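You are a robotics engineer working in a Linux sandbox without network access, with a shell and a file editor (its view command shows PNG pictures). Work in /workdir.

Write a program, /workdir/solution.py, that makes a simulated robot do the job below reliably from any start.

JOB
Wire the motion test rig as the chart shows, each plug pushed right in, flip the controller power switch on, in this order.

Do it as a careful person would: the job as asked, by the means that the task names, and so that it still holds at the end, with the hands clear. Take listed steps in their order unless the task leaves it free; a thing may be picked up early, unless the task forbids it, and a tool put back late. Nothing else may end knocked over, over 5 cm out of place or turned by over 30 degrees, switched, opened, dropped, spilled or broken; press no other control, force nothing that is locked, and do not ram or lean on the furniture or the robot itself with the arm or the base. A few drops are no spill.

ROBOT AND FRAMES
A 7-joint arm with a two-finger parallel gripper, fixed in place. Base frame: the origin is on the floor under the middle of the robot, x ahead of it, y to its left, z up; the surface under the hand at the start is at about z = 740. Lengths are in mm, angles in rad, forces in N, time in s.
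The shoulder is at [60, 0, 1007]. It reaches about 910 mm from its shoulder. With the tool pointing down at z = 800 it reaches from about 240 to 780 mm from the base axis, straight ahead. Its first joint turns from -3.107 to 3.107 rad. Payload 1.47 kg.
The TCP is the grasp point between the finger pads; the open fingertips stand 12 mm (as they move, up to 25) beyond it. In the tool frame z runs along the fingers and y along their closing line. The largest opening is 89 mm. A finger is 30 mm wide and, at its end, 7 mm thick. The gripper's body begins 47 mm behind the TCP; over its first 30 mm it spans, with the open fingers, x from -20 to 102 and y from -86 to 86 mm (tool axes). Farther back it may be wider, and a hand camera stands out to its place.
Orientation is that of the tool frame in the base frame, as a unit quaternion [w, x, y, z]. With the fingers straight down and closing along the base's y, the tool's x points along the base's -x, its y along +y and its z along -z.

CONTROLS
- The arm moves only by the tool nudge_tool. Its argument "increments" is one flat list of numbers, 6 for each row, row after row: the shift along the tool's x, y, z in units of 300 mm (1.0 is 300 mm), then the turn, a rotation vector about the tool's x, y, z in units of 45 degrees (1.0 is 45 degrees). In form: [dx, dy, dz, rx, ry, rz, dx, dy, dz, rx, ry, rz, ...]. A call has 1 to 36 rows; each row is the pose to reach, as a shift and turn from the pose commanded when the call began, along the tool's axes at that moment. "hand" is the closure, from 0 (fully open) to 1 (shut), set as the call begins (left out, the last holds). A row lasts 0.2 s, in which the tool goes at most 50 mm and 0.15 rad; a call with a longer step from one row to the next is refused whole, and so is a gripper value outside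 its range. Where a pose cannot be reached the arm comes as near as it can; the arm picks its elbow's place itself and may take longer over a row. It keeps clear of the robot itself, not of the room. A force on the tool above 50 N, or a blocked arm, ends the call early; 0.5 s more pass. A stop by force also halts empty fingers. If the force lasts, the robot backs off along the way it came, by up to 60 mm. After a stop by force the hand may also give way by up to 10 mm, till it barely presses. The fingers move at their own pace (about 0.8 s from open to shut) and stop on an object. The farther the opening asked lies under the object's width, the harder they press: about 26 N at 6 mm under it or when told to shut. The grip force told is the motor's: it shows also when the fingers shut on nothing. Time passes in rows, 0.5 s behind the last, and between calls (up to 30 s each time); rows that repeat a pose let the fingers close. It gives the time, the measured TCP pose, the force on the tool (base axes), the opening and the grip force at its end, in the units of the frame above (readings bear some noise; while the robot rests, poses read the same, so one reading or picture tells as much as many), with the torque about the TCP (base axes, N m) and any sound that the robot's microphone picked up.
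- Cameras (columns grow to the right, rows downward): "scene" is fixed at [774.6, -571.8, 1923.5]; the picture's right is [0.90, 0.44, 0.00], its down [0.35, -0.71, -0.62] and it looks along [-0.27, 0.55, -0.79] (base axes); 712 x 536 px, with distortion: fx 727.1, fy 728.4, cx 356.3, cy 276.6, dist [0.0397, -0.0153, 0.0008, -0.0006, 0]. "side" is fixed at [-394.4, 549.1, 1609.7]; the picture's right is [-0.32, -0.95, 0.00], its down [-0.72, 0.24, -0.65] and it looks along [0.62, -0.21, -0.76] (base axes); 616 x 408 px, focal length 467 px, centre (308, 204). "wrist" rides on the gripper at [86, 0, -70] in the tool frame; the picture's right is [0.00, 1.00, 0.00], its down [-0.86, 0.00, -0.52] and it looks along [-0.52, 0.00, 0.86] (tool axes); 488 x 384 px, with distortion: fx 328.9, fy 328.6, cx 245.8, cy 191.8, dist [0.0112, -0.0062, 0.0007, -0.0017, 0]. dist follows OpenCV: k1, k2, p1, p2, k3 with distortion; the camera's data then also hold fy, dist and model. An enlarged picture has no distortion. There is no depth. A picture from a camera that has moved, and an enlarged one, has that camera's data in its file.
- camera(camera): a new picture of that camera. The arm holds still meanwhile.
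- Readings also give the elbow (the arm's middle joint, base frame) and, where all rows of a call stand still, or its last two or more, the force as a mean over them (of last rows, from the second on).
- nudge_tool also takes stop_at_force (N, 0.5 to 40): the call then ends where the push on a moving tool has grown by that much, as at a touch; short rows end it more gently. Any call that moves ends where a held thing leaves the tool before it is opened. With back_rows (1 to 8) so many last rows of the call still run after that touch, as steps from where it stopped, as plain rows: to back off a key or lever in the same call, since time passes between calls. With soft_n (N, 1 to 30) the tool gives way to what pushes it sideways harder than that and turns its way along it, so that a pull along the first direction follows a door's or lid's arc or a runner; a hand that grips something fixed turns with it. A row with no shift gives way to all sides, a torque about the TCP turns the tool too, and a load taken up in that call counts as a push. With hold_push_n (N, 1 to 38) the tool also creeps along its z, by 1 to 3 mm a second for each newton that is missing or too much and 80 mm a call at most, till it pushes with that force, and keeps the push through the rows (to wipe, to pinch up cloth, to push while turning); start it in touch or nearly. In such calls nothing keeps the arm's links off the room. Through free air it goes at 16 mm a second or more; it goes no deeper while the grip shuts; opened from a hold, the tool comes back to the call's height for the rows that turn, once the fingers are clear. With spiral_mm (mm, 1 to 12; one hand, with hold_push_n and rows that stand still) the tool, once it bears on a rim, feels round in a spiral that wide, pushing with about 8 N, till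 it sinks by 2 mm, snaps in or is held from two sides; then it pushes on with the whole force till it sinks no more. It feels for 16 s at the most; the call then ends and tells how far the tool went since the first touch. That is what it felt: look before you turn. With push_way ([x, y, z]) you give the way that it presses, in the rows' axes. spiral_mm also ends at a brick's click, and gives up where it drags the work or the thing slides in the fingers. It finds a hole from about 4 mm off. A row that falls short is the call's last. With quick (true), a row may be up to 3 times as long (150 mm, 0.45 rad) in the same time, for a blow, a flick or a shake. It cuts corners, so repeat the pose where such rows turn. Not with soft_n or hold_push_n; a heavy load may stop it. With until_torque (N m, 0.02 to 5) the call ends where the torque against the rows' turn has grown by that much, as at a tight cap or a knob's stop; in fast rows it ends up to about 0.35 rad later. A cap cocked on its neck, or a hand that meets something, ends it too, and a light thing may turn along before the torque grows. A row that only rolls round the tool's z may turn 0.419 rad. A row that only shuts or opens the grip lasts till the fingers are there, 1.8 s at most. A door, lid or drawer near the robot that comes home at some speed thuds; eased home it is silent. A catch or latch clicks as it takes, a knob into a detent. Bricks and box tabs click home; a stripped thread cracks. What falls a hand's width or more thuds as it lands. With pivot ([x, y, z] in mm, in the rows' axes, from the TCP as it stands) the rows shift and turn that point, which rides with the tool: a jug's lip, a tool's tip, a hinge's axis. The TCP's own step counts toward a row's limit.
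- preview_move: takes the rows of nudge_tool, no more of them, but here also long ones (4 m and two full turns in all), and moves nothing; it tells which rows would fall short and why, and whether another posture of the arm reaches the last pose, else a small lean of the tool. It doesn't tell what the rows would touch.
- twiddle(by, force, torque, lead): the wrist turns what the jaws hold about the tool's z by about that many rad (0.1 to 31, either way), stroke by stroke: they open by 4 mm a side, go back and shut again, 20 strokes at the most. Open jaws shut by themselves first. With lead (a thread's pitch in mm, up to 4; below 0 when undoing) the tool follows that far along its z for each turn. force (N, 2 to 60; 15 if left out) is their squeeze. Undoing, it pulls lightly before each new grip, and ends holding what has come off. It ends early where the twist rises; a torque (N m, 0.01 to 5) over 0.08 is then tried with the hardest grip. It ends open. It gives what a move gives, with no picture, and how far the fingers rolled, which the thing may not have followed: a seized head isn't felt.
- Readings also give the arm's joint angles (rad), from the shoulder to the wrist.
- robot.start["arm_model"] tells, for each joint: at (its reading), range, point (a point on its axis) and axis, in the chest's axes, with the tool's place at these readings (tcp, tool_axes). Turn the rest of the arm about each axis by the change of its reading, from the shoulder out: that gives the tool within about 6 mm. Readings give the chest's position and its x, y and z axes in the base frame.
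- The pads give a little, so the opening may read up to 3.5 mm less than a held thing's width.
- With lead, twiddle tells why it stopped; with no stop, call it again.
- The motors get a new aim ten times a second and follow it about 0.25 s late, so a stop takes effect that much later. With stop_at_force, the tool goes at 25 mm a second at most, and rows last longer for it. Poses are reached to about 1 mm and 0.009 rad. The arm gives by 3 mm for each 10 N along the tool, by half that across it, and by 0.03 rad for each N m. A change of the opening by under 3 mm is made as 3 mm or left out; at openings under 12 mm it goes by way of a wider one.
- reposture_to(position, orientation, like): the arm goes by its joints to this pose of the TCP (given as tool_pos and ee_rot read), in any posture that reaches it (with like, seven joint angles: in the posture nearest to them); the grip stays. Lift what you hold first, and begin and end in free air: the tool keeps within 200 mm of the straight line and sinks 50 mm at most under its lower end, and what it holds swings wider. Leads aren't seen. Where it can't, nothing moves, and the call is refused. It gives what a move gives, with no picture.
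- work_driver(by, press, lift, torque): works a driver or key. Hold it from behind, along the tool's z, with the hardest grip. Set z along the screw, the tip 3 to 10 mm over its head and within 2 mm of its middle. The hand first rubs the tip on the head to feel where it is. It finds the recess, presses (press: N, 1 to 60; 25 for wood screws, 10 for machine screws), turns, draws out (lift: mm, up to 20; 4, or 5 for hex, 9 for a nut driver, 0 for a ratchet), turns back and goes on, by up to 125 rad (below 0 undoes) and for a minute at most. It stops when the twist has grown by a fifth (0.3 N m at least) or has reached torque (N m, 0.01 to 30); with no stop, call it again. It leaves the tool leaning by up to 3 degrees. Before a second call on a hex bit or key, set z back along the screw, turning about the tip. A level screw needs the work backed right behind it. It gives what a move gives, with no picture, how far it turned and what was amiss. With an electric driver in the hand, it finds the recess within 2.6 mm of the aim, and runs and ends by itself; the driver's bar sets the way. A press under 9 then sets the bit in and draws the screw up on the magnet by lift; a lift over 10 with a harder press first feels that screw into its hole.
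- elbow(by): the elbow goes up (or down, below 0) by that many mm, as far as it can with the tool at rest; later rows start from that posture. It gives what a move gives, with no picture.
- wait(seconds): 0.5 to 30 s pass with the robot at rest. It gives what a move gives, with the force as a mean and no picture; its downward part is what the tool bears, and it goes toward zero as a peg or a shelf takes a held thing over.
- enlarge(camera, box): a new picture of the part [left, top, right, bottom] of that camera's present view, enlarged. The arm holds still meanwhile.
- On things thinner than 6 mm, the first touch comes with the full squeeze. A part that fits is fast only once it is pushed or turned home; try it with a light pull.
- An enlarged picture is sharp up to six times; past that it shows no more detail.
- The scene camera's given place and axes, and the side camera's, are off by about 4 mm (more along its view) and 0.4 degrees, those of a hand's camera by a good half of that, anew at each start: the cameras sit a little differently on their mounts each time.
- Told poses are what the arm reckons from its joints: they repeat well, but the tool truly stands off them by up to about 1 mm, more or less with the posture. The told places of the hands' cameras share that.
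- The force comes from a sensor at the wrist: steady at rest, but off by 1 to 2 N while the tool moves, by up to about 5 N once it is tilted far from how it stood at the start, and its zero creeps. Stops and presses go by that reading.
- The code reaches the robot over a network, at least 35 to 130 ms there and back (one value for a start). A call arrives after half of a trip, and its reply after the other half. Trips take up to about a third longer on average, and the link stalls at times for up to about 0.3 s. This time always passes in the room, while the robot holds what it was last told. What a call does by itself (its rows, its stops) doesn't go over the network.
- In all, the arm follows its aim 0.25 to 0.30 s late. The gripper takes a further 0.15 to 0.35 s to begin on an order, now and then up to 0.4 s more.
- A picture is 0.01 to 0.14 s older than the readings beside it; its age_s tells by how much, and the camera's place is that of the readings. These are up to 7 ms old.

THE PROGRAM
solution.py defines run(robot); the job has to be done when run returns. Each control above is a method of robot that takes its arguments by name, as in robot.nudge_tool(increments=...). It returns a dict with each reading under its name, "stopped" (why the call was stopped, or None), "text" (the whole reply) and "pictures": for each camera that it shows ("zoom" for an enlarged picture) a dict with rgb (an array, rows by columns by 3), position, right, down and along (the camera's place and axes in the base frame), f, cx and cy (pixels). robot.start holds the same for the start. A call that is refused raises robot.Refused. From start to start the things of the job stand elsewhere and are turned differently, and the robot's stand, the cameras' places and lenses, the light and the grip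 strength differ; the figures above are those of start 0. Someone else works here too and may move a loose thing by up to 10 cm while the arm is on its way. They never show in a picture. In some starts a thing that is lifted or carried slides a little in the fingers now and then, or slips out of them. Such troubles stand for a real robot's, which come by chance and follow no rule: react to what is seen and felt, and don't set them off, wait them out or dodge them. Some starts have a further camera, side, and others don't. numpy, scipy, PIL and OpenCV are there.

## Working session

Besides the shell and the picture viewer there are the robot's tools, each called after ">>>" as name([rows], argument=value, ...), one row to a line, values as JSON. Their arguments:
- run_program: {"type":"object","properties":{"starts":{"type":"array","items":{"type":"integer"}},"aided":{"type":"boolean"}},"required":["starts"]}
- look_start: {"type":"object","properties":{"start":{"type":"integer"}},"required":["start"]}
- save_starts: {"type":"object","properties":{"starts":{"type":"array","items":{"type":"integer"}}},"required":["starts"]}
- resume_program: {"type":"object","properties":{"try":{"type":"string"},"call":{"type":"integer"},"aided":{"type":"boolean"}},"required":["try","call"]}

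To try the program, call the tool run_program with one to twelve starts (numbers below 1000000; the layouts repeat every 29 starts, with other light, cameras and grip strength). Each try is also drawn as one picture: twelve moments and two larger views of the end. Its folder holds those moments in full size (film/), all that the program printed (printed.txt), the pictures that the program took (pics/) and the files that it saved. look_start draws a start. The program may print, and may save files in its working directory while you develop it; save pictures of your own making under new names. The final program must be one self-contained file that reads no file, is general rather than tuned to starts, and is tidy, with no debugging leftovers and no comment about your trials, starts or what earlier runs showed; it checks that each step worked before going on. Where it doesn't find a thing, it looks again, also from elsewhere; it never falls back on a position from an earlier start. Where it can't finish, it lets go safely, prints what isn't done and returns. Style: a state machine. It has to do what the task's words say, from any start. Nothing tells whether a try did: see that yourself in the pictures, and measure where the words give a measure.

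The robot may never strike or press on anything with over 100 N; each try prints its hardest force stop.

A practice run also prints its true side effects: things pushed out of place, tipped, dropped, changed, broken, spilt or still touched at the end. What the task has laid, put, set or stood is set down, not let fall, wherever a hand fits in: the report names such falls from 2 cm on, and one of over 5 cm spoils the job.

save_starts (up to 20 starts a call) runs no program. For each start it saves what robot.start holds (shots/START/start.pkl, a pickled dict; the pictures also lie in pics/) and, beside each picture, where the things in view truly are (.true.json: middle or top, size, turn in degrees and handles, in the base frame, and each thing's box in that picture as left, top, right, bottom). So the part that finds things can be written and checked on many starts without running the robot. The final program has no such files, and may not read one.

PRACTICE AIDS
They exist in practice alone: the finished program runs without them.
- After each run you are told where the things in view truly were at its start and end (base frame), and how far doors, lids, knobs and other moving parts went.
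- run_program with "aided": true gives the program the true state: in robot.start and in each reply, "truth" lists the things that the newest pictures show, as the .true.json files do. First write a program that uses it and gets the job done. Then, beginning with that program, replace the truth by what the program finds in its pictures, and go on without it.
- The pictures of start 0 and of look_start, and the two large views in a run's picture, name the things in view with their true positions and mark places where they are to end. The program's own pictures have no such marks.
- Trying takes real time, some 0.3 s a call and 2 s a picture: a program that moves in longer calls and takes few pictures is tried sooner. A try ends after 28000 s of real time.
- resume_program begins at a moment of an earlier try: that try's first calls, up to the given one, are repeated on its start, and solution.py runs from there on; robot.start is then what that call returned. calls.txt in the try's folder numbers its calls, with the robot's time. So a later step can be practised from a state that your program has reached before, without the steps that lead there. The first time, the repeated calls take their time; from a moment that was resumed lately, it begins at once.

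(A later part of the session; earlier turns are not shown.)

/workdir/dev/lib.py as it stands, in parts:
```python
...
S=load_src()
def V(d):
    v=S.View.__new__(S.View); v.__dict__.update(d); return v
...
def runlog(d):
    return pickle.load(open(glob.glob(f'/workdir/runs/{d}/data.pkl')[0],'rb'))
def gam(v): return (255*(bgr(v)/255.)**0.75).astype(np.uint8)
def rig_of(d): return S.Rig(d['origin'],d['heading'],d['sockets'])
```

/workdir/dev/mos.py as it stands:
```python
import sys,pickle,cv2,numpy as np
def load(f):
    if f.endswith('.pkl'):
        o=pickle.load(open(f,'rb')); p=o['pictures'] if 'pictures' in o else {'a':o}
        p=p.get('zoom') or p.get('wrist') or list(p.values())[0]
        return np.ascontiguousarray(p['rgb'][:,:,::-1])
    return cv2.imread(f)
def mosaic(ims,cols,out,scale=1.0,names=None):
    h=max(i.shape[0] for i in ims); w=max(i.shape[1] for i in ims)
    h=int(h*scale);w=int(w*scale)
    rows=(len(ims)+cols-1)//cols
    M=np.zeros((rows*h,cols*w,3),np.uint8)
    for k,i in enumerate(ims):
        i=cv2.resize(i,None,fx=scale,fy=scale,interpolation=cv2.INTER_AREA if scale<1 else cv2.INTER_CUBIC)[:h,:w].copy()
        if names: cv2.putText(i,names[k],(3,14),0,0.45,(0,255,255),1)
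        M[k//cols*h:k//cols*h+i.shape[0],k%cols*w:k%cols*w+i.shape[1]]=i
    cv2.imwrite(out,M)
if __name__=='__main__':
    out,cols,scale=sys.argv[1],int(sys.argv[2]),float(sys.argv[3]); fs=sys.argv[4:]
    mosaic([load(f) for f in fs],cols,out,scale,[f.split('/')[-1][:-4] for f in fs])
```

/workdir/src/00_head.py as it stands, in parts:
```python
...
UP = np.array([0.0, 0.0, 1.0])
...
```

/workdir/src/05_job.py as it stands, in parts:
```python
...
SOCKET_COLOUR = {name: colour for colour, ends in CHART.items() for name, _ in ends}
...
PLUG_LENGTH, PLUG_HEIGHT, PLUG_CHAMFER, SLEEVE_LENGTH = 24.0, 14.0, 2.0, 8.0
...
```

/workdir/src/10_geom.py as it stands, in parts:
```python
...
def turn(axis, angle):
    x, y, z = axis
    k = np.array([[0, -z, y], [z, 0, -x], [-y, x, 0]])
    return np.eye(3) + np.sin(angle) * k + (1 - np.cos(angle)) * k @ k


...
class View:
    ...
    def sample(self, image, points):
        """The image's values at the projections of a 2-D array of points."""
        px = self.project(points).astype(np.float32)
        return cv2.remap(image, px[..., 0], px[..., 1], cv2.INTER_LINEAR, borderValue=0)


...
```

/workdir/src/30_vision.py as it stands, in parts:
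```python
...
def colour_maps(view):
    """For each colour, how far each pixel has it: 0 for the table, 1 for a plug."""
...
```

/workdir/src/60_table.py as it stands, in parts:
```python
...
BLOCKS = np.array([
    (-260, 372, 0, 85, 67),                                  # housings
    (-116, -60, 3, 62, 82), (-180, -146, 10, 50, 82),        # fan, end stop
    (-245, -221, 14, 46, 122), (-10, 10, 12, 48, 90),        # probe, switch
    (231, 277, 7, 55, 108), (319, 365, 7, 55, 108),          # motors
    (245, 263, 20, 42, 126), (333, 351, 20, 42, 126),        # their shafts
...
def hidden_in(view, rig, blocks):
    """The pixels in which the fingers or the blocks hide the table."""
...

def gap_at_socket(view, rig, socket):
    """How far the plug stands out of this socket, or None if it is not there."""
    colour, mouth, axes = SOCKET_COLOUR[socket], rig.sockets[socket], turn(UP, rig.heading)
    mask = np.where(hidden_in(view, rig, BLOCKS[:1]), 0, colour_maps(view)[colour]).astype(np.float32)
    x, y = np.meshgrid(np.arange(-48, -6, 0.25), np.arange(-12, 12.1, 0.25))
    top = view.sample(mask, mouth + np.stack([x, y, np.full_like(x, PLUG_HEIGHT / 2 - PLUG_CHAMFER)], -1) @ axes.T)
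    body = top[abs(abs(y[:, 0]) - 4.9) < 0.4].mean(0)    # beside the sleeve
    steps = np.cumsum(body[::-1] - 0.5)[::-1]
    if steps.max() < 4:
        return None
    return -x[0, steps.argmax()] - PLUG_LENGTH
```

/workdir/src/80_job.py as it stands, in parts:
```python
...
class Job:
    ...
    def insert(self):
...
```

```bash
cd /workdir; ls dev runs; cat dev/mk.sh dev/trace.py dev/res.py dev/lib.py dev/order.py dev/ortho.py dev/show.py
```

```text
dev:
base.py
c1.py
c2.py
c3.py
col1.py
col2.py
ex1.py
ex2.py
ex3.py
ex4.py
g1.py
ih.pkl
k1.py
kin.py
lay.py
lib.py
m1.py
m2.py
mk.sh
mos.py
order.py
ortho.py
p1.py
p2.py
p3.py
p4.py
p5.py
pics.sh
r1.py
r2.py
res.py
show.py
t1.py
t2.py
trace.py
v1.py
x1.py
x2.py

runs:
003_start0
004_start0
005_start0
006_start0
008_start10
009_start15
009_start27
009_start28
009_start4
009_start9
010_start11
010_start25
011_start25
012_start29
012_start31
012_start35
012_start38
012_start40
012_start41
013_start29
014_start29
015_start29
016_start29
017_start29
018_start29
#!/bin/bash
cd /workdir; cat src/*.py | sed 's/^        print(f"{self.plug.colour} plug is in.*$//' > solution.py; cat dev/trace.py >> solution.py; python3 -m py_compile solution.py


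# ---- development tracing
import pickle, traceback
_LOG=[]; _DATA=[]; _N=[0]
def _p(*a):
    s=' '.join(str(x) for x in a); _LOG.append(s)
def _r(x,n=1): return np.round(np.asarray(x,float),n).tolist()
class _Spy:
    def __init__(s,robot): s._r=robot; s.start=robot.start; s.Refused=robot.Refused
    def __getattr__(s,name):
        f=getattr(s._r,name)
        def g(**k):
            _N[0]+=1; r=f(**k)
            if name in('nudge_tool','reposture_to'):
                heard=[l for l in r['text'].split('\n') if 'heard' in l or 'first touch' in l]
                if r['stopped'] or heard: _p('     #%d'%_N[0],'STOP' if r['stopped'] else '',(r['stopped'] or '')[:70],' '.join(heard)[:200],'F',_r(r['ft_force']),'z',r['tool_pos'][2],'w',r['gripper_width'])
            if 'truth' in r: _Spy.truth=r['truth']
            return r
        return g
_Spy.truth=None
_fit=fit_held
def fit_held(view,colour,face,pitch):
    r=_fit(view,colour,face,pitch); _DATA.append(('held',_N[0],dict(view.__dict__),colour,face,pitch))
    _p('     held #%d'%_N[0],_r(face),'d',_r(r[0]-face),'pitch',round(pitch,2),'d',round(r[1]-pitch,3),'q',round(r[2],2),'w',view.opening); return r
_ti=Table.__init__
def _tinit(s,views,rig,filled,*a):
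    _ti(s,views,rig,filled,*a); _DATA.append(('table',_N[0],[dict(v.__dict__) for v in views],dict(rig.__dict__),list(filled),_Spy.truth))
    _p('     table #%d'%_N[0],' '.join('%s(%d,%d,%d|%.2f)'%(p.colour[0],*rig.local(p.middle)[:2],np.degrees(wrap(p.heading-rig.heading)),p.score) for p in sorted(s.plugs,key=lambda p:p.colour)))
Table.__init__=_tinit
_ph=Job.push_home
def _push(s,*a,**k):
    r=_ph(s,*a,**k); P,R=s.arm.measured(); _p('     push',a,r,'face-socket',_r(s.rig.axes@(P+R@s.hold.face-s.rig.sockets[s.socket])),'F',_r(s.rig.axes@s.arm.force),'w',s.arm.opening,'tilt',_r(rotvec(R@tool_axes(s.rig.heading,s.hold.pitch).T)@s.rig.axes.T,3)); return r
Job.push_home=_push
_gs=gap_at_socket
def gap_at_socket(view,rig,socket):
    r=_gs(view,rig,socket); _DATA.append(('gap',_N[0],dict(view.__dict__),dict(rig.__dict__),socket)); _p('     gap #%d'%_N[0],socket,r); return r
_pt=plan_tug
def plan_tug(kin,table,plug,socket):
    r=_pt(kin,table,plug,socket); _p('     tugplan',r and (_r(table.rig.local(r[0].target.face)[:2],0),_r(table.rig.local(r[1])[:2],0))); return r
_de=Job.descend
def _desc(s,g):
    r=_de(s,g)
    if not r: _p('     descend failed, off',_r(s.arm.position-g.position),'joints',_r(s.arm.joints,2))
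    return r
Job.descend=_desc
def _make(spy):
    job=Job(spy); return job,job.find_rig
def _snap(job,tag,view=None):
    _DATA.append(('pic',_N[0]+(view is None),dict((view or job.arm.look()).__dict__))); _p('     pic #%d'%_N[0],tag)
def run(robot):
    job,state=_make(_Spy(robot)); names=[]
    try:
        while state is not None:
            n=state.__name__; x=''; names.append(n)
            if n=='aim': x=(job.plug.colour,job.socket,round(float(job.plug.score),2))
            if n=='grip': g=job.grasp; x=dict(p=g.pitch,r=round(float(g.roll),2),o=g.opening,s=g.setback,l=g.lift,c=round(float(g.cost),1))
            if n=='lift': x=job.arm.opening
            _p('#%d %.0fs'%(_N[0],job.arm.reply['time']),n,x)
            state=state()
    except Exception:
        _p(traceback.format_exc()); print(traceback.format_exc()[-600:])
    open('log.txt','w').write('\n'.join(_LOG)+'\n'); pickle.dump(_DATA,open('data.pkl','wb'))
    C=Counter(names); print({k:C[k] for k in C if k in('survey','tug','lay_aside','let_go','insert','turn_over','reseat','search')},dict(job.failures))
# usage: res.py RUN CALL [experiment.py] -> solution.py that resumes at a survey table's call
import sys; sys.path.insert(0,'/workdir/dev')
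from lib import *; import subprocess,base64
run,call=sys.argv[1],int(sys.argv[2]); L=runlog(run)
e=[e for e in L if e[0]=='table' and e[1]<=call][-1]; v=V(e[2][0])
s=int(run.split('start')[1]); st=pickle.load(open(f'/workdir/shots/{s%29}/start.pkl','rb'))
nom=S.View(st['pictures']['wrist']); P0,R0=S.pose_of(st); P,R=v.tool
mount=np.r_[(v.origin-P)@R-(nom.origin-P0)@R0, S.rotvec((v.axes@R).T@(nom.axes@R0))]
first=V([e for e in L if e[0]=='table'][0][2][0])
w={k:x for k,x in st['pictures']['wrist'].items() if k!='rgb'}; w.update(f=first.focal[0],fy=first.focal[1],cx=first.centre[0],cy=first.centre[1],dist=first.dist.tolist())
base={k:st[k] for k in('arm_model','chest position','chest axes','tool_pos','ee_rot')}
blob=base64.b64encode(pickle.dumps((base,w,tuple(first.size),e[3],e[4],mount))).decode()
print('mount',mount.round(4),'filled',e[4])
subprocess.run('/workdir/dev/mk.sh')
open('/workdir/solution.py','a').write(f'''
import base64
def _make(spy):
    base,w,size,rig,filled,mount=pickle.loads(base64.b64decode("{blob}")); now=spy.start
    w['rgb']=np.zeros((size[1],size[0],3),np.uint8); spy.start=dict(now,**base); spy.start['pictures']={{'wrist':w}}
    job=Job(spy); job.arm.reply=spy._r.wait(seconds=0.5); job.arm.resync(); job.arm.mount=mount
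    job.rig=Rig(rig['origin'],rig['heading'],rig['sockets']); job.filled=filled; _N[0]={call}+1
    return job,_first(job)
def _first(job): return job.survey
'''+(open(sys.argv[3]).read() if sys.argv[3:] else ''))
import glob,pickle,sys,os
sys.path.insert(0,'/workdir/dev')
from mos import mosaic
import cv2,numpy as np
def load_src():
    g={'__name__':'sol'}
    import types
    m=types.ModuleType('sol'); sys.modules['sol']=m
    for f in sorted(glob.glob('/workdir/src/*.py')): exec(compile(open(f).read(),f,'exec'),m.__dict__)
    return m
S=load_src()
def V(d):
    v=S.View.__new__(S.View); v.__dict__.update(d); return v
def data(f):
    D=pickle.load(open(f,'rb')); return {k:(V(v) if isinstance(v,dict) and 'rgb' in v else v) for k,v in D.items()}
def bgr(v): return np.ascontiguousarray(v.rgb[:,:,::-1])
def truth_rig(T):
    sw=[t for t in T if 'switch' in t['name']][0]; ax=S.unit(sw['axis']); return S.Rig(S.at_height(sw['pivot'],0),np.arctan2(ax[1],ax[0])-np.pi/2)
def mounted(f):
    D=data(f); m=S.fit_mount([D[k] for k in D if k[:2] in('sv','pl')])
    for v in D.values():
        if isinstance(v,S.View): R=v.tool[1]; v.origin=v.origin+R@m[:3]; v.axes=v.axes@S.Rotation.from_rotvec(R@m[3:]).as_matrix().T
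    return D
def poly(im,px,col,closed=True): cv2.polylines(im,[(np.array(px)*16).astype(np.int32)],closed,col,1,cv2.LINE_AA,4)
def dots(im,px,col):
    for p in px: cv2.circle(im,tuple((p*16).astype(int)),10,col,-1,cv2.LINE_AA,4)
COL={'red':(60,60,255),'green':(60,200,60),'blue':(255,120,40),'white':(255,255,255),'yellow':(0,220,240)}
def draw_table(T,k=1.3):
    im=np.full((int(460*k),int(1250*k),3),50,np.uint8); rig=T.rig
    px=lambda P:(np.array([680,110])-np.asarray(P)[...,:2])*k
    for b in T.blocks: poly(im,px([(b[0],b[2]),(b[1],b[2]),(b[1],b[3]),(b[0],b[3])]),(150,150,150))
    for c,P in T.cords.items():
        for p in px(rig.local(P)).astype(int): cv2.circle(im,tuple(p),1,tuple(int(.7*x) for x in COL[c]),-1)
    for p in T.plugs:
        poly(im,px(rig.local(p.face+np.array([(0,8,0),(14,0,0),(0,-8,0),(-24,-8,0),(-24,8,0)])@S.turn(S.UP,p.heading).T)),COL[p.colour])
        for s in T.trace(p): dots(im,px(rig.local([s.face])),(255,0,255))
    return im
def runlog(d):
    return pickle.load(open(glob.glob(f'/workdir/runs/{d}/data.pkl')[0],'rb'))
def gam(v): return (255*(bgr(v)/255.)**0.75).astype(np.uint8)
def rig_of(d): return S.Rig(d['origin'],d['heading'],d['sockets'])
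import sys; sys.path.insert(0,'dev')
from lib import *; import json
# the greedy order on the true layouts, with a crude model of how the free end is dragged
U={n:u for e in S.CHART.values() for n,u in e}
for s in (map(int,sys.argv[1:]) if sys.argv[1:] else range(29)):
    st=pickle.load(open(f'shots/{s}/start.pkl','rb')); T={}
    for f in glob.glob(f'shots/{s}/pics/*.true.json'):
        J=json.load(open(f)); J=J if isinstance(J,list) else J.get('things',J)
        for t in J: T[(t['name'],tuple(t['centre']))]=t
    T=list(T.values()); rig=truth_rig(T); rig.origin=rig.world([0,-30,0]); K=S.Kinematics(st)
    rig.sockets={n:rig.world([u,0,778]) for n,u in U.items()}
    P=[S.Plug(t['name'].split()[0],np.array(t['centre'])+9*S.level(np.radians(t['yaw']+90)),np.radians(t['yaw']+90),1.) for t in T if 'plug' in t['name']]
    filled=[]; out=[]
    while P:
        tb=S.Table.__new__(S.Table); tb.rig=rig; tb.filled=filled; tb.plugs=P; tb.cords={c:np.zeros((0,3)) for c in S.CHART}
        tb.blocks=np.vstack([S.BLOCKS]+[(U[n]-8,U[n]+8,-32,0,46) for n in filled])
        pairs=S.pairings(tb); o=[]; F=S.Forecast(tb,pairs)
        for p,n in pairs:
            g=S.plan_grasp(K,tb,p,n); h=F.cost(n); o.append(((2.5 if g is None else .15*g.cost)+h,n,p,g,h-F.least(frozenset(F.lying)-{n})))
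        if sys.argv[1:] and not filled: print('  ',' '.join('%s:%s(%d,%d,%d)%s'%(n.split()[-1],p.colour[0],*rig.local(p.middle)[:2],np.degrees(S.wrap(p.heading-rig.heading)),'!' if g is None else '%.1f'%g.cost) for c,n,p,g,h in o))
        c,n,p,g,h=min(o,key=lambda x:x[0]); filled=filled+[n]; P=[q for q in P if q is not p]
        for q in P:
            if q.colour==p.colour:
                a=rig.world([U[n],-90,747]); d=np.linalg.norm(q.face-a)
                if d>325: q.face=a+(q.face-a)*325/d
        out.append(n.replace('controller ','').replace(' motor','m').replace('end ','').replace('bed ','')+('!' if g is None else '~' if g.cost>2.4 else '')+('(%.0f)'%h if h>1.0 else ''))
    print(s,' '.join(out))
import sys; sys.path.insert(0,'/workdir/dev')
from lib import *
# ortho.py cols k run:n,n  -> top views of surveys (u from 620 to -420)
def ortho(e,k,u0=620,u1=-420):
    rig=rig_of(e[3]); u,v=np.meshgrid(np.arange(u0,u1,-1/k),np.arange(70,-290,-1/k)); P=rig.world(np.stack([u,v,np.full_like(u,745)],-1))
    im=np.zeros(u.shape+(3,),np.uint8); best=np.full(u.shape,1e9)
    for d in e[2]:
        w=V(d); hid=S.hidden_in(w,rig,S.BLOCKS[:0]).astype(np.float32); ok=w.shows(P,1)&(w.sample(hid,P)<.1)
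        c=np.linalg.norm(P-w.origin,axis=-1)+1e4*~ok; m=(c<best)&w.shows(P,1); im[m]=w.sample(gam(w),P)[m]; best=np.where(m,c,best)
    cv2.putText(im,f'#{e[1]}',(4,14),0,0.5,(0,255,255),1); return im
if __name__=='__main__':
    ims=[]; lim=[int(x) for x in os.environ.get('U','620,-420').split(',')]
    for a in sys.argv[3:]:
        d,ns=a.split(':'); L=runlog(d)
        ims+=[ortho(e,float(sys.argv[2]),*lim) for n in ns.split(',') for e in L if e[0]=='table' and e[1]==int(n)]
    mosaic(ims,int(sys.argv[1]),'/workdir/view/a.png',1.0)
import sys; sys.path.insert(0,'/workdir/dev')
from lib import *
# usage: show.py cols scale run:n,n,n[.k] ...
ims=[]
for a in sys.argv[3:]:
    d,ns=a.split(':'); L=runlog(d)
    for n in ns.split(','):
        n,_,k=n.partition('.')
        for e in L:
            if e[1]==int(n):
                vs=e[2] if isinstance(e[2],list) else [e[2]]
                for v in ([vs[int(k)]] if k else vs):
                    im=gam(V(v)); cv2.putText(im,f'{d[4:]} #{n}',(4,14),0,0.5,(0,255,255),1); ims.append(im)
mosaic(ims,int(sys.argv[1]),'/workdir/view/a.png',float(sys.argv[2]))
```

```bash
cd /workdir; cat dev/x1.py dev/x2.py | head -220; ls runs/012*; 
```

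```text
def _first(job):
    arm=job.arm
    def find(guess):
        job.hover(guess); view=job.arm.look_closely(guess.middle,2.5); near=Table([view],job.rig,job.filled)
        return near,min(near.plugs_of('red'),key=lambda p:np.linalg.norm(p.middle-guess.middle))
    def touch(point,axes):
        pos=point-axes@[0,0,FINGER_REACH]
        arm.travel(at_height(pos,TRAVEL_Z),axes); arm.move(pos+UP*8,step=12,stop_at_force=8); arm.settle()
        r=arm.move(pos-UP*3,step=1,stop_at_force=2.5); _p('touch',r,'tip z',_r(arm.position[2]-FINGER_REACH-TABLE_Z),_r(arm.force))
    def roll(plug,side,mode):
        way=side*level(plug.heading+np.pi/2); top=at_height(plug.middle,TABLE_Z+15)
        if mode=='flat':
            touch(top-way*7,tool_axes(plug.heading+np.pi/2)); arm.move(arm.position-UP*1.6); P=arm.position; _p('pre',_r(arm.force))
            for pts in ([(3,1),(7,2.2),(11,2.6)],[(16,2.6),(20,2),(24,.6),(28,-1.2)]):
                arm.follow([(P+way*y+UP*z,arm.axes) for y,z in pts],step=2); _p('F',_r(arm.force@way),_r(arm.force[2]))
                _snap(job,mode,arm.look_closely(plug.middle,2.5))
        else:
            touch(top+way*7,tool_axes(plug.heading)); arm.move(arm.position-UP*1.6); P=arm.position; _p('pre',_r(arm.force))
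            for pts in ([(2.5,.5),(5,.6),(8,.2),(10.5,-.8),(12.5,-2.2)],[(14,-4),(15,-6),(15.5,-7.5)],[(20,-5.5),(30,-5)]):
                arm.follow([(P+way*y+UP*z,arm.axes) for y,z in pts],step=2); _p('F',_r(arm.force@way),_r(arm.force[2]))
                _snap(job,mode,arm.look_closely(plug.middle,2.5))
        job.withdraw()
    def exp():
        p=Plug('red',job.rig.world([346,-112,LYING_Z])+12*level(job.rig.heading+.66),job.rig.heading+.66,1.0); arm.set_opening(0)
        for side,mode in [(-1,'edge'),(1,'edge'),(1,'edge')]:
            near,p=find(p); _p('try',side,mode); roll(p,side,mode)
        find(p)
    return exp
def _first(job):
    arm=job.arm; rig=job.rig
    def find(guess):
        job.hover(guess); view=job.arm.look(); near=Table([view],job.rig,job.filled)
        return min(near.plugs_of('red'),key=lambda p:np.linalg.norm(p.middle-guess.middle))
    def exp():
        p=Plug('red',rig.world([346,-112,LYING_Z])+12*level(rig.heading+.66),rig.heading+.66,1.0)
        for u,v,h,z,roll in [(500,-130,90,30,0),(470,-160,90,30,.7),(470,-160,90,30,-.7),(330,-130,-50,30,0),(250,-255,140,30,0),(400,-100,60,120,0)]:
            p=find(p); p=find(p); job.plug=p; g=job.grasp=Grasp(p,0.0,0.0,26,5,1.8)
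            job.descend(g); arm.set_opening(0); _p('width',arm.opening,'next',u,v,h,z,roll); hold=job.hold=hold_of(g,arm.measured()[0])
            arm.move(arm.position+UP*z,step=10)
            h=rig.heading+np.radians(h); goal=rig.world([u,v,LYING_Z+z])
            ok=arm.follow(arm.arc(*hold.pose(goal,h)),step=15,swing=.1,stop_at_force=3); _p('ok',ok,_r(rig.local(job.held_face())),_r(arm.force))
            if roll: arm.move(*hold.pose(job.held_face(),h,roll))
            job.put_down(); p=Plug('red',at_height(job.held_face(),LYING_Z),h,1.0)
        p=find(p); job.survey()
    return exp
runs/012_start29:
calls.txt
data.pkl
film
film.png
log.txt
pics
printed.txt
solution.py

runs/012_start31:
calls.txt
data.pkl
film
film.png
log.txt
pics
printed.txt
solution.py

runs/012_start35:
calls.txt
data.pkl
film
film.png
log.txt
pics
printed.txt
solution.py

runs/012_start38:
calls.txt
data.pkl
film
film.png
log.txt
pics
printed.txt
solution.py

runs/012_start40:
calls.txt
data.pkl
film
film.png
log.txt
pics
printed.txt
solution.py

runs/012_start41:
calls.txt
data.pkl
film
film.png
log.txt
pics
printed.txt
solution.py
```

```bash
cd /workdir; grep -n "table #" runs/012_start31/log.txt | awk 'NF>6' | head -14; grep -n "table #" runs/012_start41/log.txt | awk 'NF>4' | head -30
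```

```text
4:     table #21 b(51,-37,-97|1.33) b(414,6,83|1.30) g(452,-179,82|1.23) g(90,-222,-97|1.20) r(370,-202,106|1.34) r(23,-95,-72|1.32) w(137,-82,94|1.24) w(-223,-50,-86|1.24) y(-38,-44,61|1.31) y(-376,-168,-109|1.30)
18:     table #46 b(50,-37,-97|1.32) b(413,6,83|1.31) g(452,-180,81|1.26) g(89,-222,-97|1.20) r(436,-204,100|1.30) w(-224,-49,-85|1.24) w(136,-82,94|1.22) y(-37,-44,62|1.32) y(-376,-167,-109|1.30)
32:     table #73 b(414,6,82|1.32) b(54,-36,-96|0.95) g(452,-179,82|1.24) g(90,-222,-96|1.18) r(436,-204,99|1.29) w(-224,-49,-91|1.24) y(-38,-44,61|1.38) y(-376,-167,-109|1.32)
46:     table #103 b(414,6,82|1.32) b(54,-36,-94|0.93) g(452,-180,82|1.24) g(89,-222,-97|1.23) r(436,-204,100|1.30) w(-231,-47,-67|1.28) y(-293,-173,-96|1.38)
60:     table #129 b(413,6,82|1.32) b(53,-36,-96|0.99) g(452,-179,81|1.24) g(89,-222,-96|1.22) r(435,-204,98|1.29) y(-286,-173,-95|1.35)
74:     table #155 b(414,6,83|1.31) b(54,-36,-95|0.98) g(452,-179,81|1.25) g(89,-222,-97|1.22) r(436,-204,99|1.31)
81:     table #165 b(414,6,84|1.29) b(54,-36,-96|0.98) g(452,-179,82|1.25) g(90,-222,-96|1.20) r(436,-204,99|1.30)
88:     table #175 b(414,6,82|1.32) b(53,-37,-95|1.02) g(452,-180,82|1.25) g(89,-222,-96|1.19) r(436,-204,100|1.30)
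102:     table #204 b(414,6,82|1.32) b(55,-36,-95|0.95) g(416,-182,96|1.20) r(409,-199,104|1.29)
114:     table #231 b(112,-111,-25|1.32) b(54,-36,-70|1.27) g(407,-180,93|1.23) r(401,-197,104|1.28)
119:     table #244 b(111,-112,-23|1.34) b(54,-36,-71|1.25) g(407,-181,94|1.26) r(401,-198,103|1.18)
126:     table #254 b(111,-111,-24|1.34) b(53,-37,-70|1.25) g(408,-180,94|1.23) r(401,-197,103|1.25)
131:     table #264 b(111,-111,-24|1.33) b(54,-36,-70|1.26) g(407,-180,95|1.21) r(401,-197,103|1.26)
138:     table #275 b(111,-111,-24|1.34) b(54,-36,-70|1.27) g(407,-180,95|1.20) r(401,-197,104|1.28)
4:     table #21 b(471,-100,92|1.33) b(104,-106,-88|1.32) g(386,-28,81|1.33) g(25,-87,-98|1.32) r(233,-76,-71|1.36) r(574,-191,107|1.34) w(-292,-80,-72|1.20) w(58,-182,105|1.19) y(-373,-154,-92|1.35) y(-9,-127,87|1.34)
7:     table #23 b(105,-105,-89|1.28) g(27,-86,-98|1.30) w(59,-181,106|0.98) y(-6,-127,85|1.37)
18:     table #50 b(105,-106,-89|1.34) b(471,-100,93|1.31) g(415,-16,84|1.34) r(575,-190,107|1.33) r(233,-76,-69|1.33) w(-292,-80,-73|1.22) w(58,-182,106|1.19) y(-373,-153,-92|1.34) y(-9,-127,86|1.33)
32:     table #80 b(104,-106,-90|1.35) b(471,-100,93|1.31) g(415,-16,85|1.33) r(574,-191,107|1.35) r(233,-76,-69|1.31) w(-293,-80,-73|1.23) w(58,-182,107|1.16) y(-300,-163,-91|1.36)
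46:     table #109 b(471,-101,90|1.34) b(105,-106,-89|1.33) g(415,-16,84|1.34) r(233,-76,-69|1.33) r(575,-190,108|1.32) w(-263,-90,-70|1.22) y(-299,-162,-91|1.36)
60:     table #138 b(234,-124,83|1.08) g(417,-15,79|1.33) r(174,-115,-64|1.38) r(533,-186,94|1.35) w(-263,-91,-70|1.24) y(-298,-162,-91|1.36)
63:     table #140 w(-262,-90,-70|1.23) y(-297,-161,-92|1.27)
74:     table #165 b(234,-124,81|1.10) g(417,-15,79|1.33) r(175,-114,-65|1.38) r(534,-187,94|1.35) y(-292,-162,-90|1.36)
88:     table #193 b(234,-124,82|1.10) g(417,-15,79|1.32) r(174,-115,-64|1.38) r(533,-186,96|1.32)
91:     table #195 b(234,-123,82|1.25) r(173,-114,-63|1.35)
100:     table #218 b(83,-125,7|1.16) g(417,-15,77|1.34) r(381,-149,109|1.34) r(63,-185,-147|1.30)
103:     table #220 b(84,-123,8|1.22) r(67,-178,-144|0.97)
109:     table #248 b(118,-131,39|1.33) g(417,-15,77|1.33) r(169,-175,-144|1.36) r(459,-172,148|1.27)
112:     table #250 b(119,-129,39|1.36) r(173,-171,-141|1.15)
123:     table #279 b(118,-131,39|1.34) g(417,-15,78|1.33) r(449,-180,97|1.34)
137:     table #310 b(118,-131,39|1.34) r(409,-188,84|1.33)
```

```bash
cd /workdir; U=620,-420 python3 dev/ortho.py 2 0.9 012_start31:21,73,129,155,204,244
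```

```text
(no output)
```

View /workdir/view/a.png

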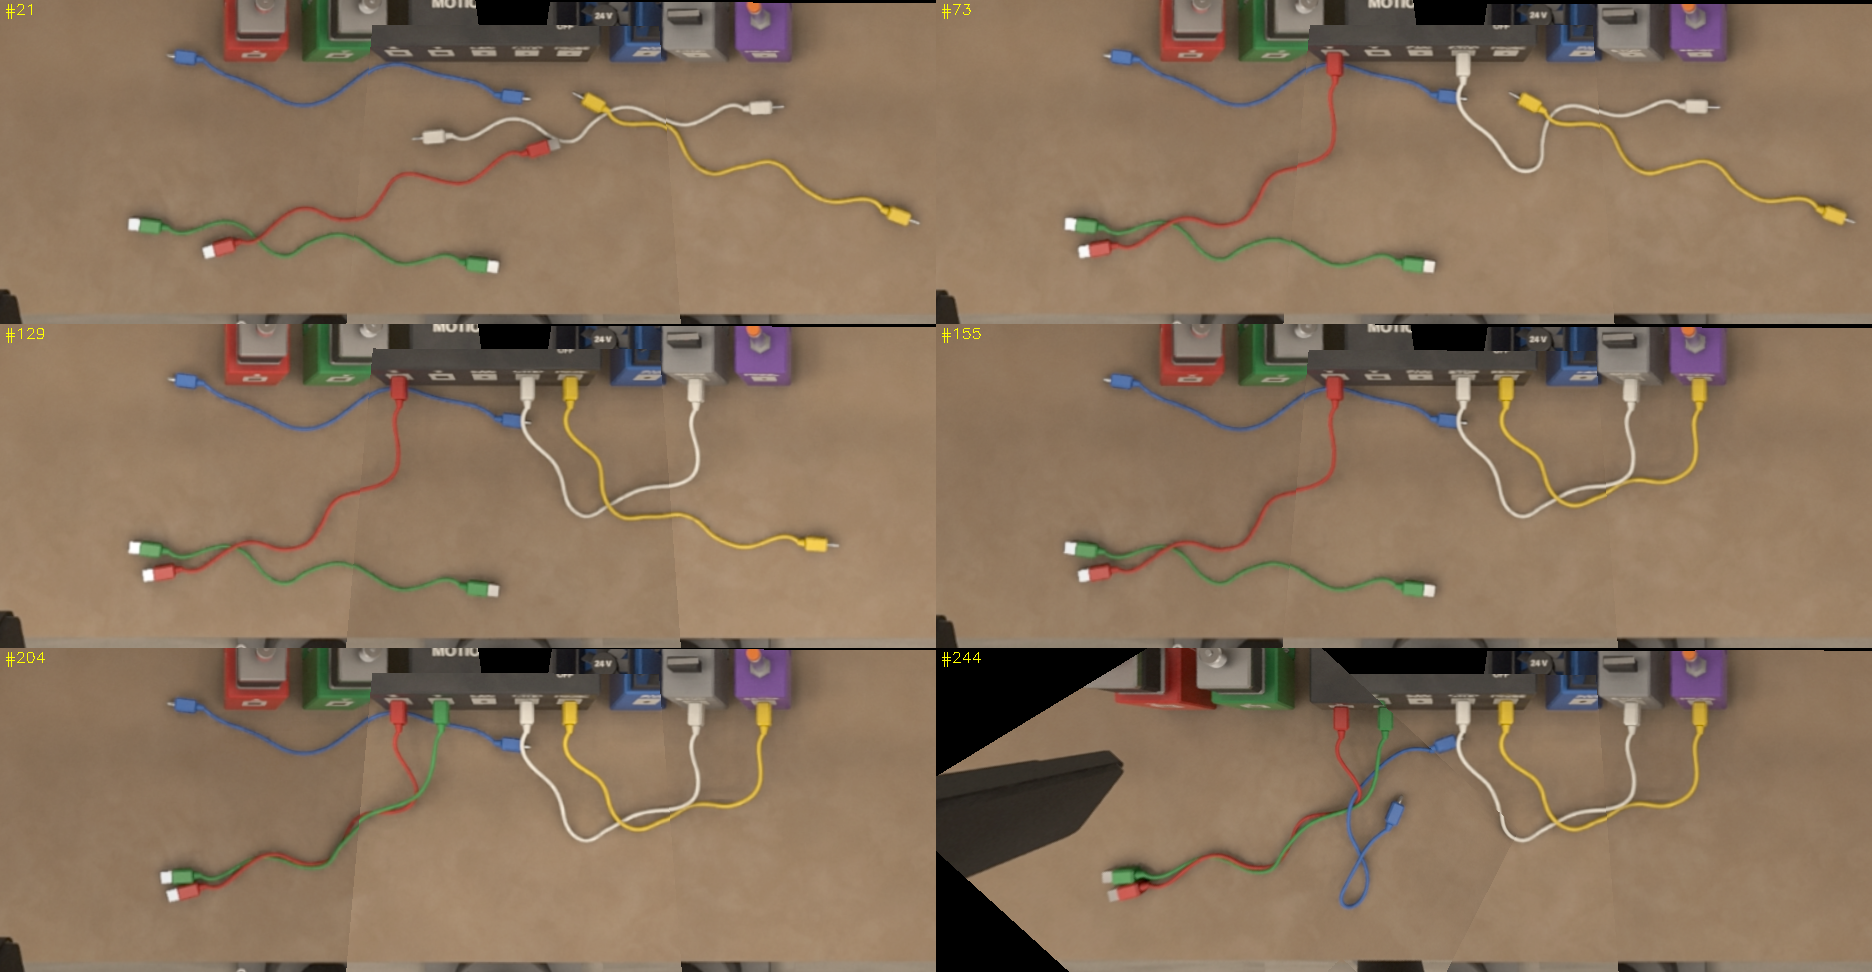

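```bash
cd /workdir; for s in 35 38 40 41; do echo == $s; grep -E "lift|held|push \(|tug|lay_aside|let_go|descend|aim" runs/012_start$s/log.txt | awk '/aim/{a=$3 $4 $5 $6 $7 $8} /lift/{printf "\n%s %s w=%s",$1,a,$4} /held/{printf " q=%s",$(NF-2)} /push \(/{printf " [%s %s%s%s]",$3,$5,$6,$7} /^#.*(tug|lay_aside|let_go)/{printf " %s:%s",$1,$3} /descend/{printf " DF"}' | cut -c1-230 | head -14; echo; done
```

```text
== 35

#28 aim('white','endstop',1.21) w=13.9 q=0.74 q=798.1 [True [1.1,2.8,-1.4]]
#59 aim('yellow','controllerPROBE',1.38) w=13.9 q=0.73 q=798.0 [True [1.5,2.4,-4.0]]
#84 aim('blue','fan',1.34) w=13.9 q=0.76 q=798.6 [True [1.7,3.5,-1.8]]
#115 aim('yellow','bedprobe',1.37) w=13.9 q=0.74 q=800.1 [True [1.2,3.7,-3.3]]
#147 aim('white','controllerSTOP',1.27) w=13.9 q=0.72 q=802.7 [True [2.1,7.8,-6.4]]
#177 aim('green','controllerY',1.3) w=15.0 q=0.72 q=798.4 [True [1.6,2.9,-3.1]]
#207 aim('blue','controllerFAN',1.37) w=13.9 q=0.71 [False [2.2,-1.6,-0.1]] q=801.7 [True [2.3,1.6,-0.9]]
#236 aim('green','Ymotor',1.28) w=15.0 q=0.75 q=800.9 [True [1.5,3.7,-5.2]]
#268 aim('red','controllerX',1.27) w=15.0 q=0.73 q=798.1 [True [2.3,3.5,-2.5]]
#298 aim('red','Xmotor',1.34) w=15.0 q=0.71 q=800.5 [True [2.6,3.7,-3.7]] [False [1.1,-5.4,-0.1]] [False [1.2,-6.1,-0.4]] q=797.5 [False [1.9,7.5,-5.3]] [False [1.2,-12.2,-0.8]] [False [1.6,-5.6,-0.2]] [False [0.3,-11.4,0.1]]

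== 38

#32 aim('green','controllerY',1.33) w=14.8 q=0.74 q=798.0 [True [2.6,2.5,-2.8]]
#61 aim('white','controllerSTOP',1.25) w=14.0 q=0.66 q=799.4 [True [2.0,2.3,-2.2]]
#93 aim('white','endstop',1.27) w=14.0 q=0.67 q=798.1 [True [1.9,2.4,-1.9]]
#121 aim('yellow','bedprobe',1.38) w=14.0 q=0.75 q=800.4 [True [1.5,2.7,-2.8]]
#148 aim('yellow','controllerPROBE',1.36) w=14.0 q=0.74 q=800.3 [True [2.0,1.2,-5.0]] #168:tug
#185 aim('blue','controllerFAN',1.32) w=14.3 q=0.65 #189:lay_aside
#210 aim('green','Ymotor',1.28) w=14.8 q=0.78 q=800.8 [True [2.8,2.7,-3.1]]
#241 aim('red','Xmotor',1.33) w=14.8 q=0.75 q=801.3 [True [4.1,1.0,-3.8]]
#267 aim('blue','fan',1.31) w=14.0 q=0.76 q=798.7 [True [2.3,2.0,-3.4]] #301:tug
#331 aim('red','controllerX',1.29) w=14.8 q=0.78 q=800.7 [True [2.5,2.0,-3.6]]
#358 aim('blue','controllerFAN',1.3) w=14.0 q=0.76 q=799.1 [True [2.1,2.1,-1.8]] q=797.3 [False [1.0,6.9,-5.4]] q=799.1 [False [1.0,-0.9,-2.8]] q=797.0 [False [1.0,7.8,-5.6]] q=798.1 [False [1.3,7.2,-4.4]] q=797.2 [False [1.4,8.0,

== 40

#28 aim('blue','fan',1.34) w=14.8 q=0.55 q=803.2 [True [2.1,-4.7,-5.8]]
#54 aim('yellow','controllerPROBE',1.37) w=14.1 q=0.74 q=803.3 [True [1.2,-3.0,-3.5]]
#80 aim('white','controllerSTOP',1.19) w=14.1 q=0.61 q=797.8 [True [1.4,-1.6,-3.3]]
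#108 aim('blue','controllerFAN',1.35) w=14.1 q=0.73 q=798.0 [True [1.4,-1.6,-3.2]]
#140 aim('green','controllerY',1.31) w=14.8 q=0.73 q=798.3 [True [1.6,-1.9,-3.5]]
#168 aim('green','Ymotor',1.31) w=15.2 q=0.79 q=800.0 [True [1.4,-2.3,-3.3]]
#196 aim('red','Xmotor',1.33) w=14.8 q=0.77 q=800.7 [True [1.3,-4.0,-1.4]]
#223 aim('white','endstop',1.18) w=14.1 q=0.7 q=799.5 [True [2.0,-2.1,-1.9]]
#249 aim('yellow','bedprobe',1.37) w=14.1 q=0.72 q=801.3 [True [2.2,-2.7,-1.9]] #274:tug
#302 aim('red','controllerX',1.31) w=14.8 q=0.78 q=798.5 [True [1.2,-1.9,-3.1]] q=798.4 [False [2.3,3.0,-4.5]] [False [1.8,-3.8,-0.1]] [False [1.0,-3.9,0.1]] [False [0.2,-18.5,-0.3]] q=799.2 [False [1.3,2.1,-3.9]] q=798.6 [False [

== 41

#29 aim('green','controllerY',1.32) w=15.2 q=0.73 q=798.4 [True [-0.2,0.0,-3.2]]
#59 aim('yellow','controllerPROBE',1.33) w=14.0 q=0.75 q=803.3 [True [0.0,-1.0,-2.7]]
#88 aim('white','controllerSTOP',1.16) w=14.0 q=0.67 q=797.9 [True [-0.3,0.1,-2.7]]
#119 aim('blue','fan',1.33) w=14.0 q=0.75 q=797.9 [True [0.1,-0.4,-3.3]]
#146 aim('white','endstop',1.24) w=14.0 q=0.67 q=798.9 [True [0.1,-0.4,-1.9]]
#175 aim('yellow','bedprobe',1.36) w=14.0 q=0.74 q=801.0 [True [0.6,-1.1,-4.2]]
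#200 aim('blue','controllerFAN',1.1) w=14.0 q=0.76 #204:lay_aside #228:tug
#258 aim('red','controllerX',1.36) w=14.8 q=0.74 q=798.3 [True [-0.0,0.3,-4.0]]
#289 aim('green','Ymotor',1.33) w=15.9 q=0.51 q=804.3 [True [1.2,-0.4,-4.9]]
#320 aim('red','Xmotor',1.33) w=14.8 q=0.78 q=801.2 [True [0.3,-0.8,-3.1]]
#350 aim('blue','controllerFAN',1.33) w=14.0 q=0.77 [False [-0.4,-6.6,-1.3]] q=0.79 [False [0.0,-6.0,-1.2]] q=0.79 q=799.6 [True [-0.6,-1.1,-1.7]]
```

```bash
cd /workdir; cp -r src old/src3; python3 - <<'E'
import re
p='src/60_table.py'; s=open(p).read()
i=s.index('def gap_at_socket')
s=s[:i]+'''def gap_at_socket(view, rig, socket):
    """How far the plug stands out of this socket, or None if it is not there."""
    colour, mouth, axes = SOCKET_COLOUR[socket], rig.sockets[socket], turn(UP, rig.heading)
    mask = np.where(hidden_in(view, rig, BLOCKS[:1]), 0, colour_maps(view)[colour]).astype(np.float32)
    x, y = np.meshgrid(np.arange(-48, -6, 0.25), np.arange(-14, 14.1, 0.25))
    top = view.sample(mask, mouth + np.stack([x, y, np.full_like(x, PLUG_HEIGHT / 2 - PLUG_CHAMFER)], -1) @ axes.T)
    body = 0.25 * (top > 0.5).sum(0) > 10.5    # wider than the sleeve
    steps = np.cumsum(body[::-1] - 0.5)[::-1]
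    if steps.max() < 4:
        return None
    return -x[0, steps.argmax()] - PLUG_LENGTH
'''
open(p,'w').write(s)
E
cat > dev/gp.py <<'E'
import sys; sys.path.insert(0,'/workdir/dev')
from lib import *
ims=[]
for d in sys.argv[1:]:
    seen=set(); out=[]
    for e in runlog(d):
        if e[0]=='gap' and e[4] not in seen:
            seen.add(e[4]); v=V(e[2]); rig=rig_of(e[3]); g=S.gap_at_socket(v,rig,e[4]); out.append('%s %s'%(e[4].split()[-1],g))
            x,y=np.meshgrid(np.arange(-48,4,.25),np.arange(-14,14.1,.25)); P=rig.sockets[e[4]]+np.stack([x,y,np.full_like(x,5)],-1)@S.turn(S.UP,rig.heading).T
            im=v.sample(gam(v),P); 
            if g is not None: cv2.line(im,(int((48-24-g)*4),0),(int((48-24-g)*4),20),(0,255,255))
            ims.append(im)
    print(d,out)
mosaic(ims,7,'/workdir/view/a.png',1.0)
E
python3 dev/gp.py 011_start25 012_start35 012_start38 012_start40 012_start41
```

```text
011_start25 []
012_start35 ['probe -1.0', 'stop -1.5', 'fan -1.5', 'PROBE -1.25', 'STOP -1.5', 'FAN -1.0', 'Y -1.25']
012_start38 ['probe -1.25', 'stop -1.5', 'fan -1.25']
012_start40 ['probe 3.75', 'stop 3.25', 'fan 3.25', 'PROBE 4.0']
012_start41 ['probe 1.5', 'stop 1.5', 'fan 1.25', 'PROBE 1.75', 'STOP 1.25', 'FAN 1.25', 'Y 1.5', 'X 1.0', 'motor 1.25', 'motor 1.5']
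```

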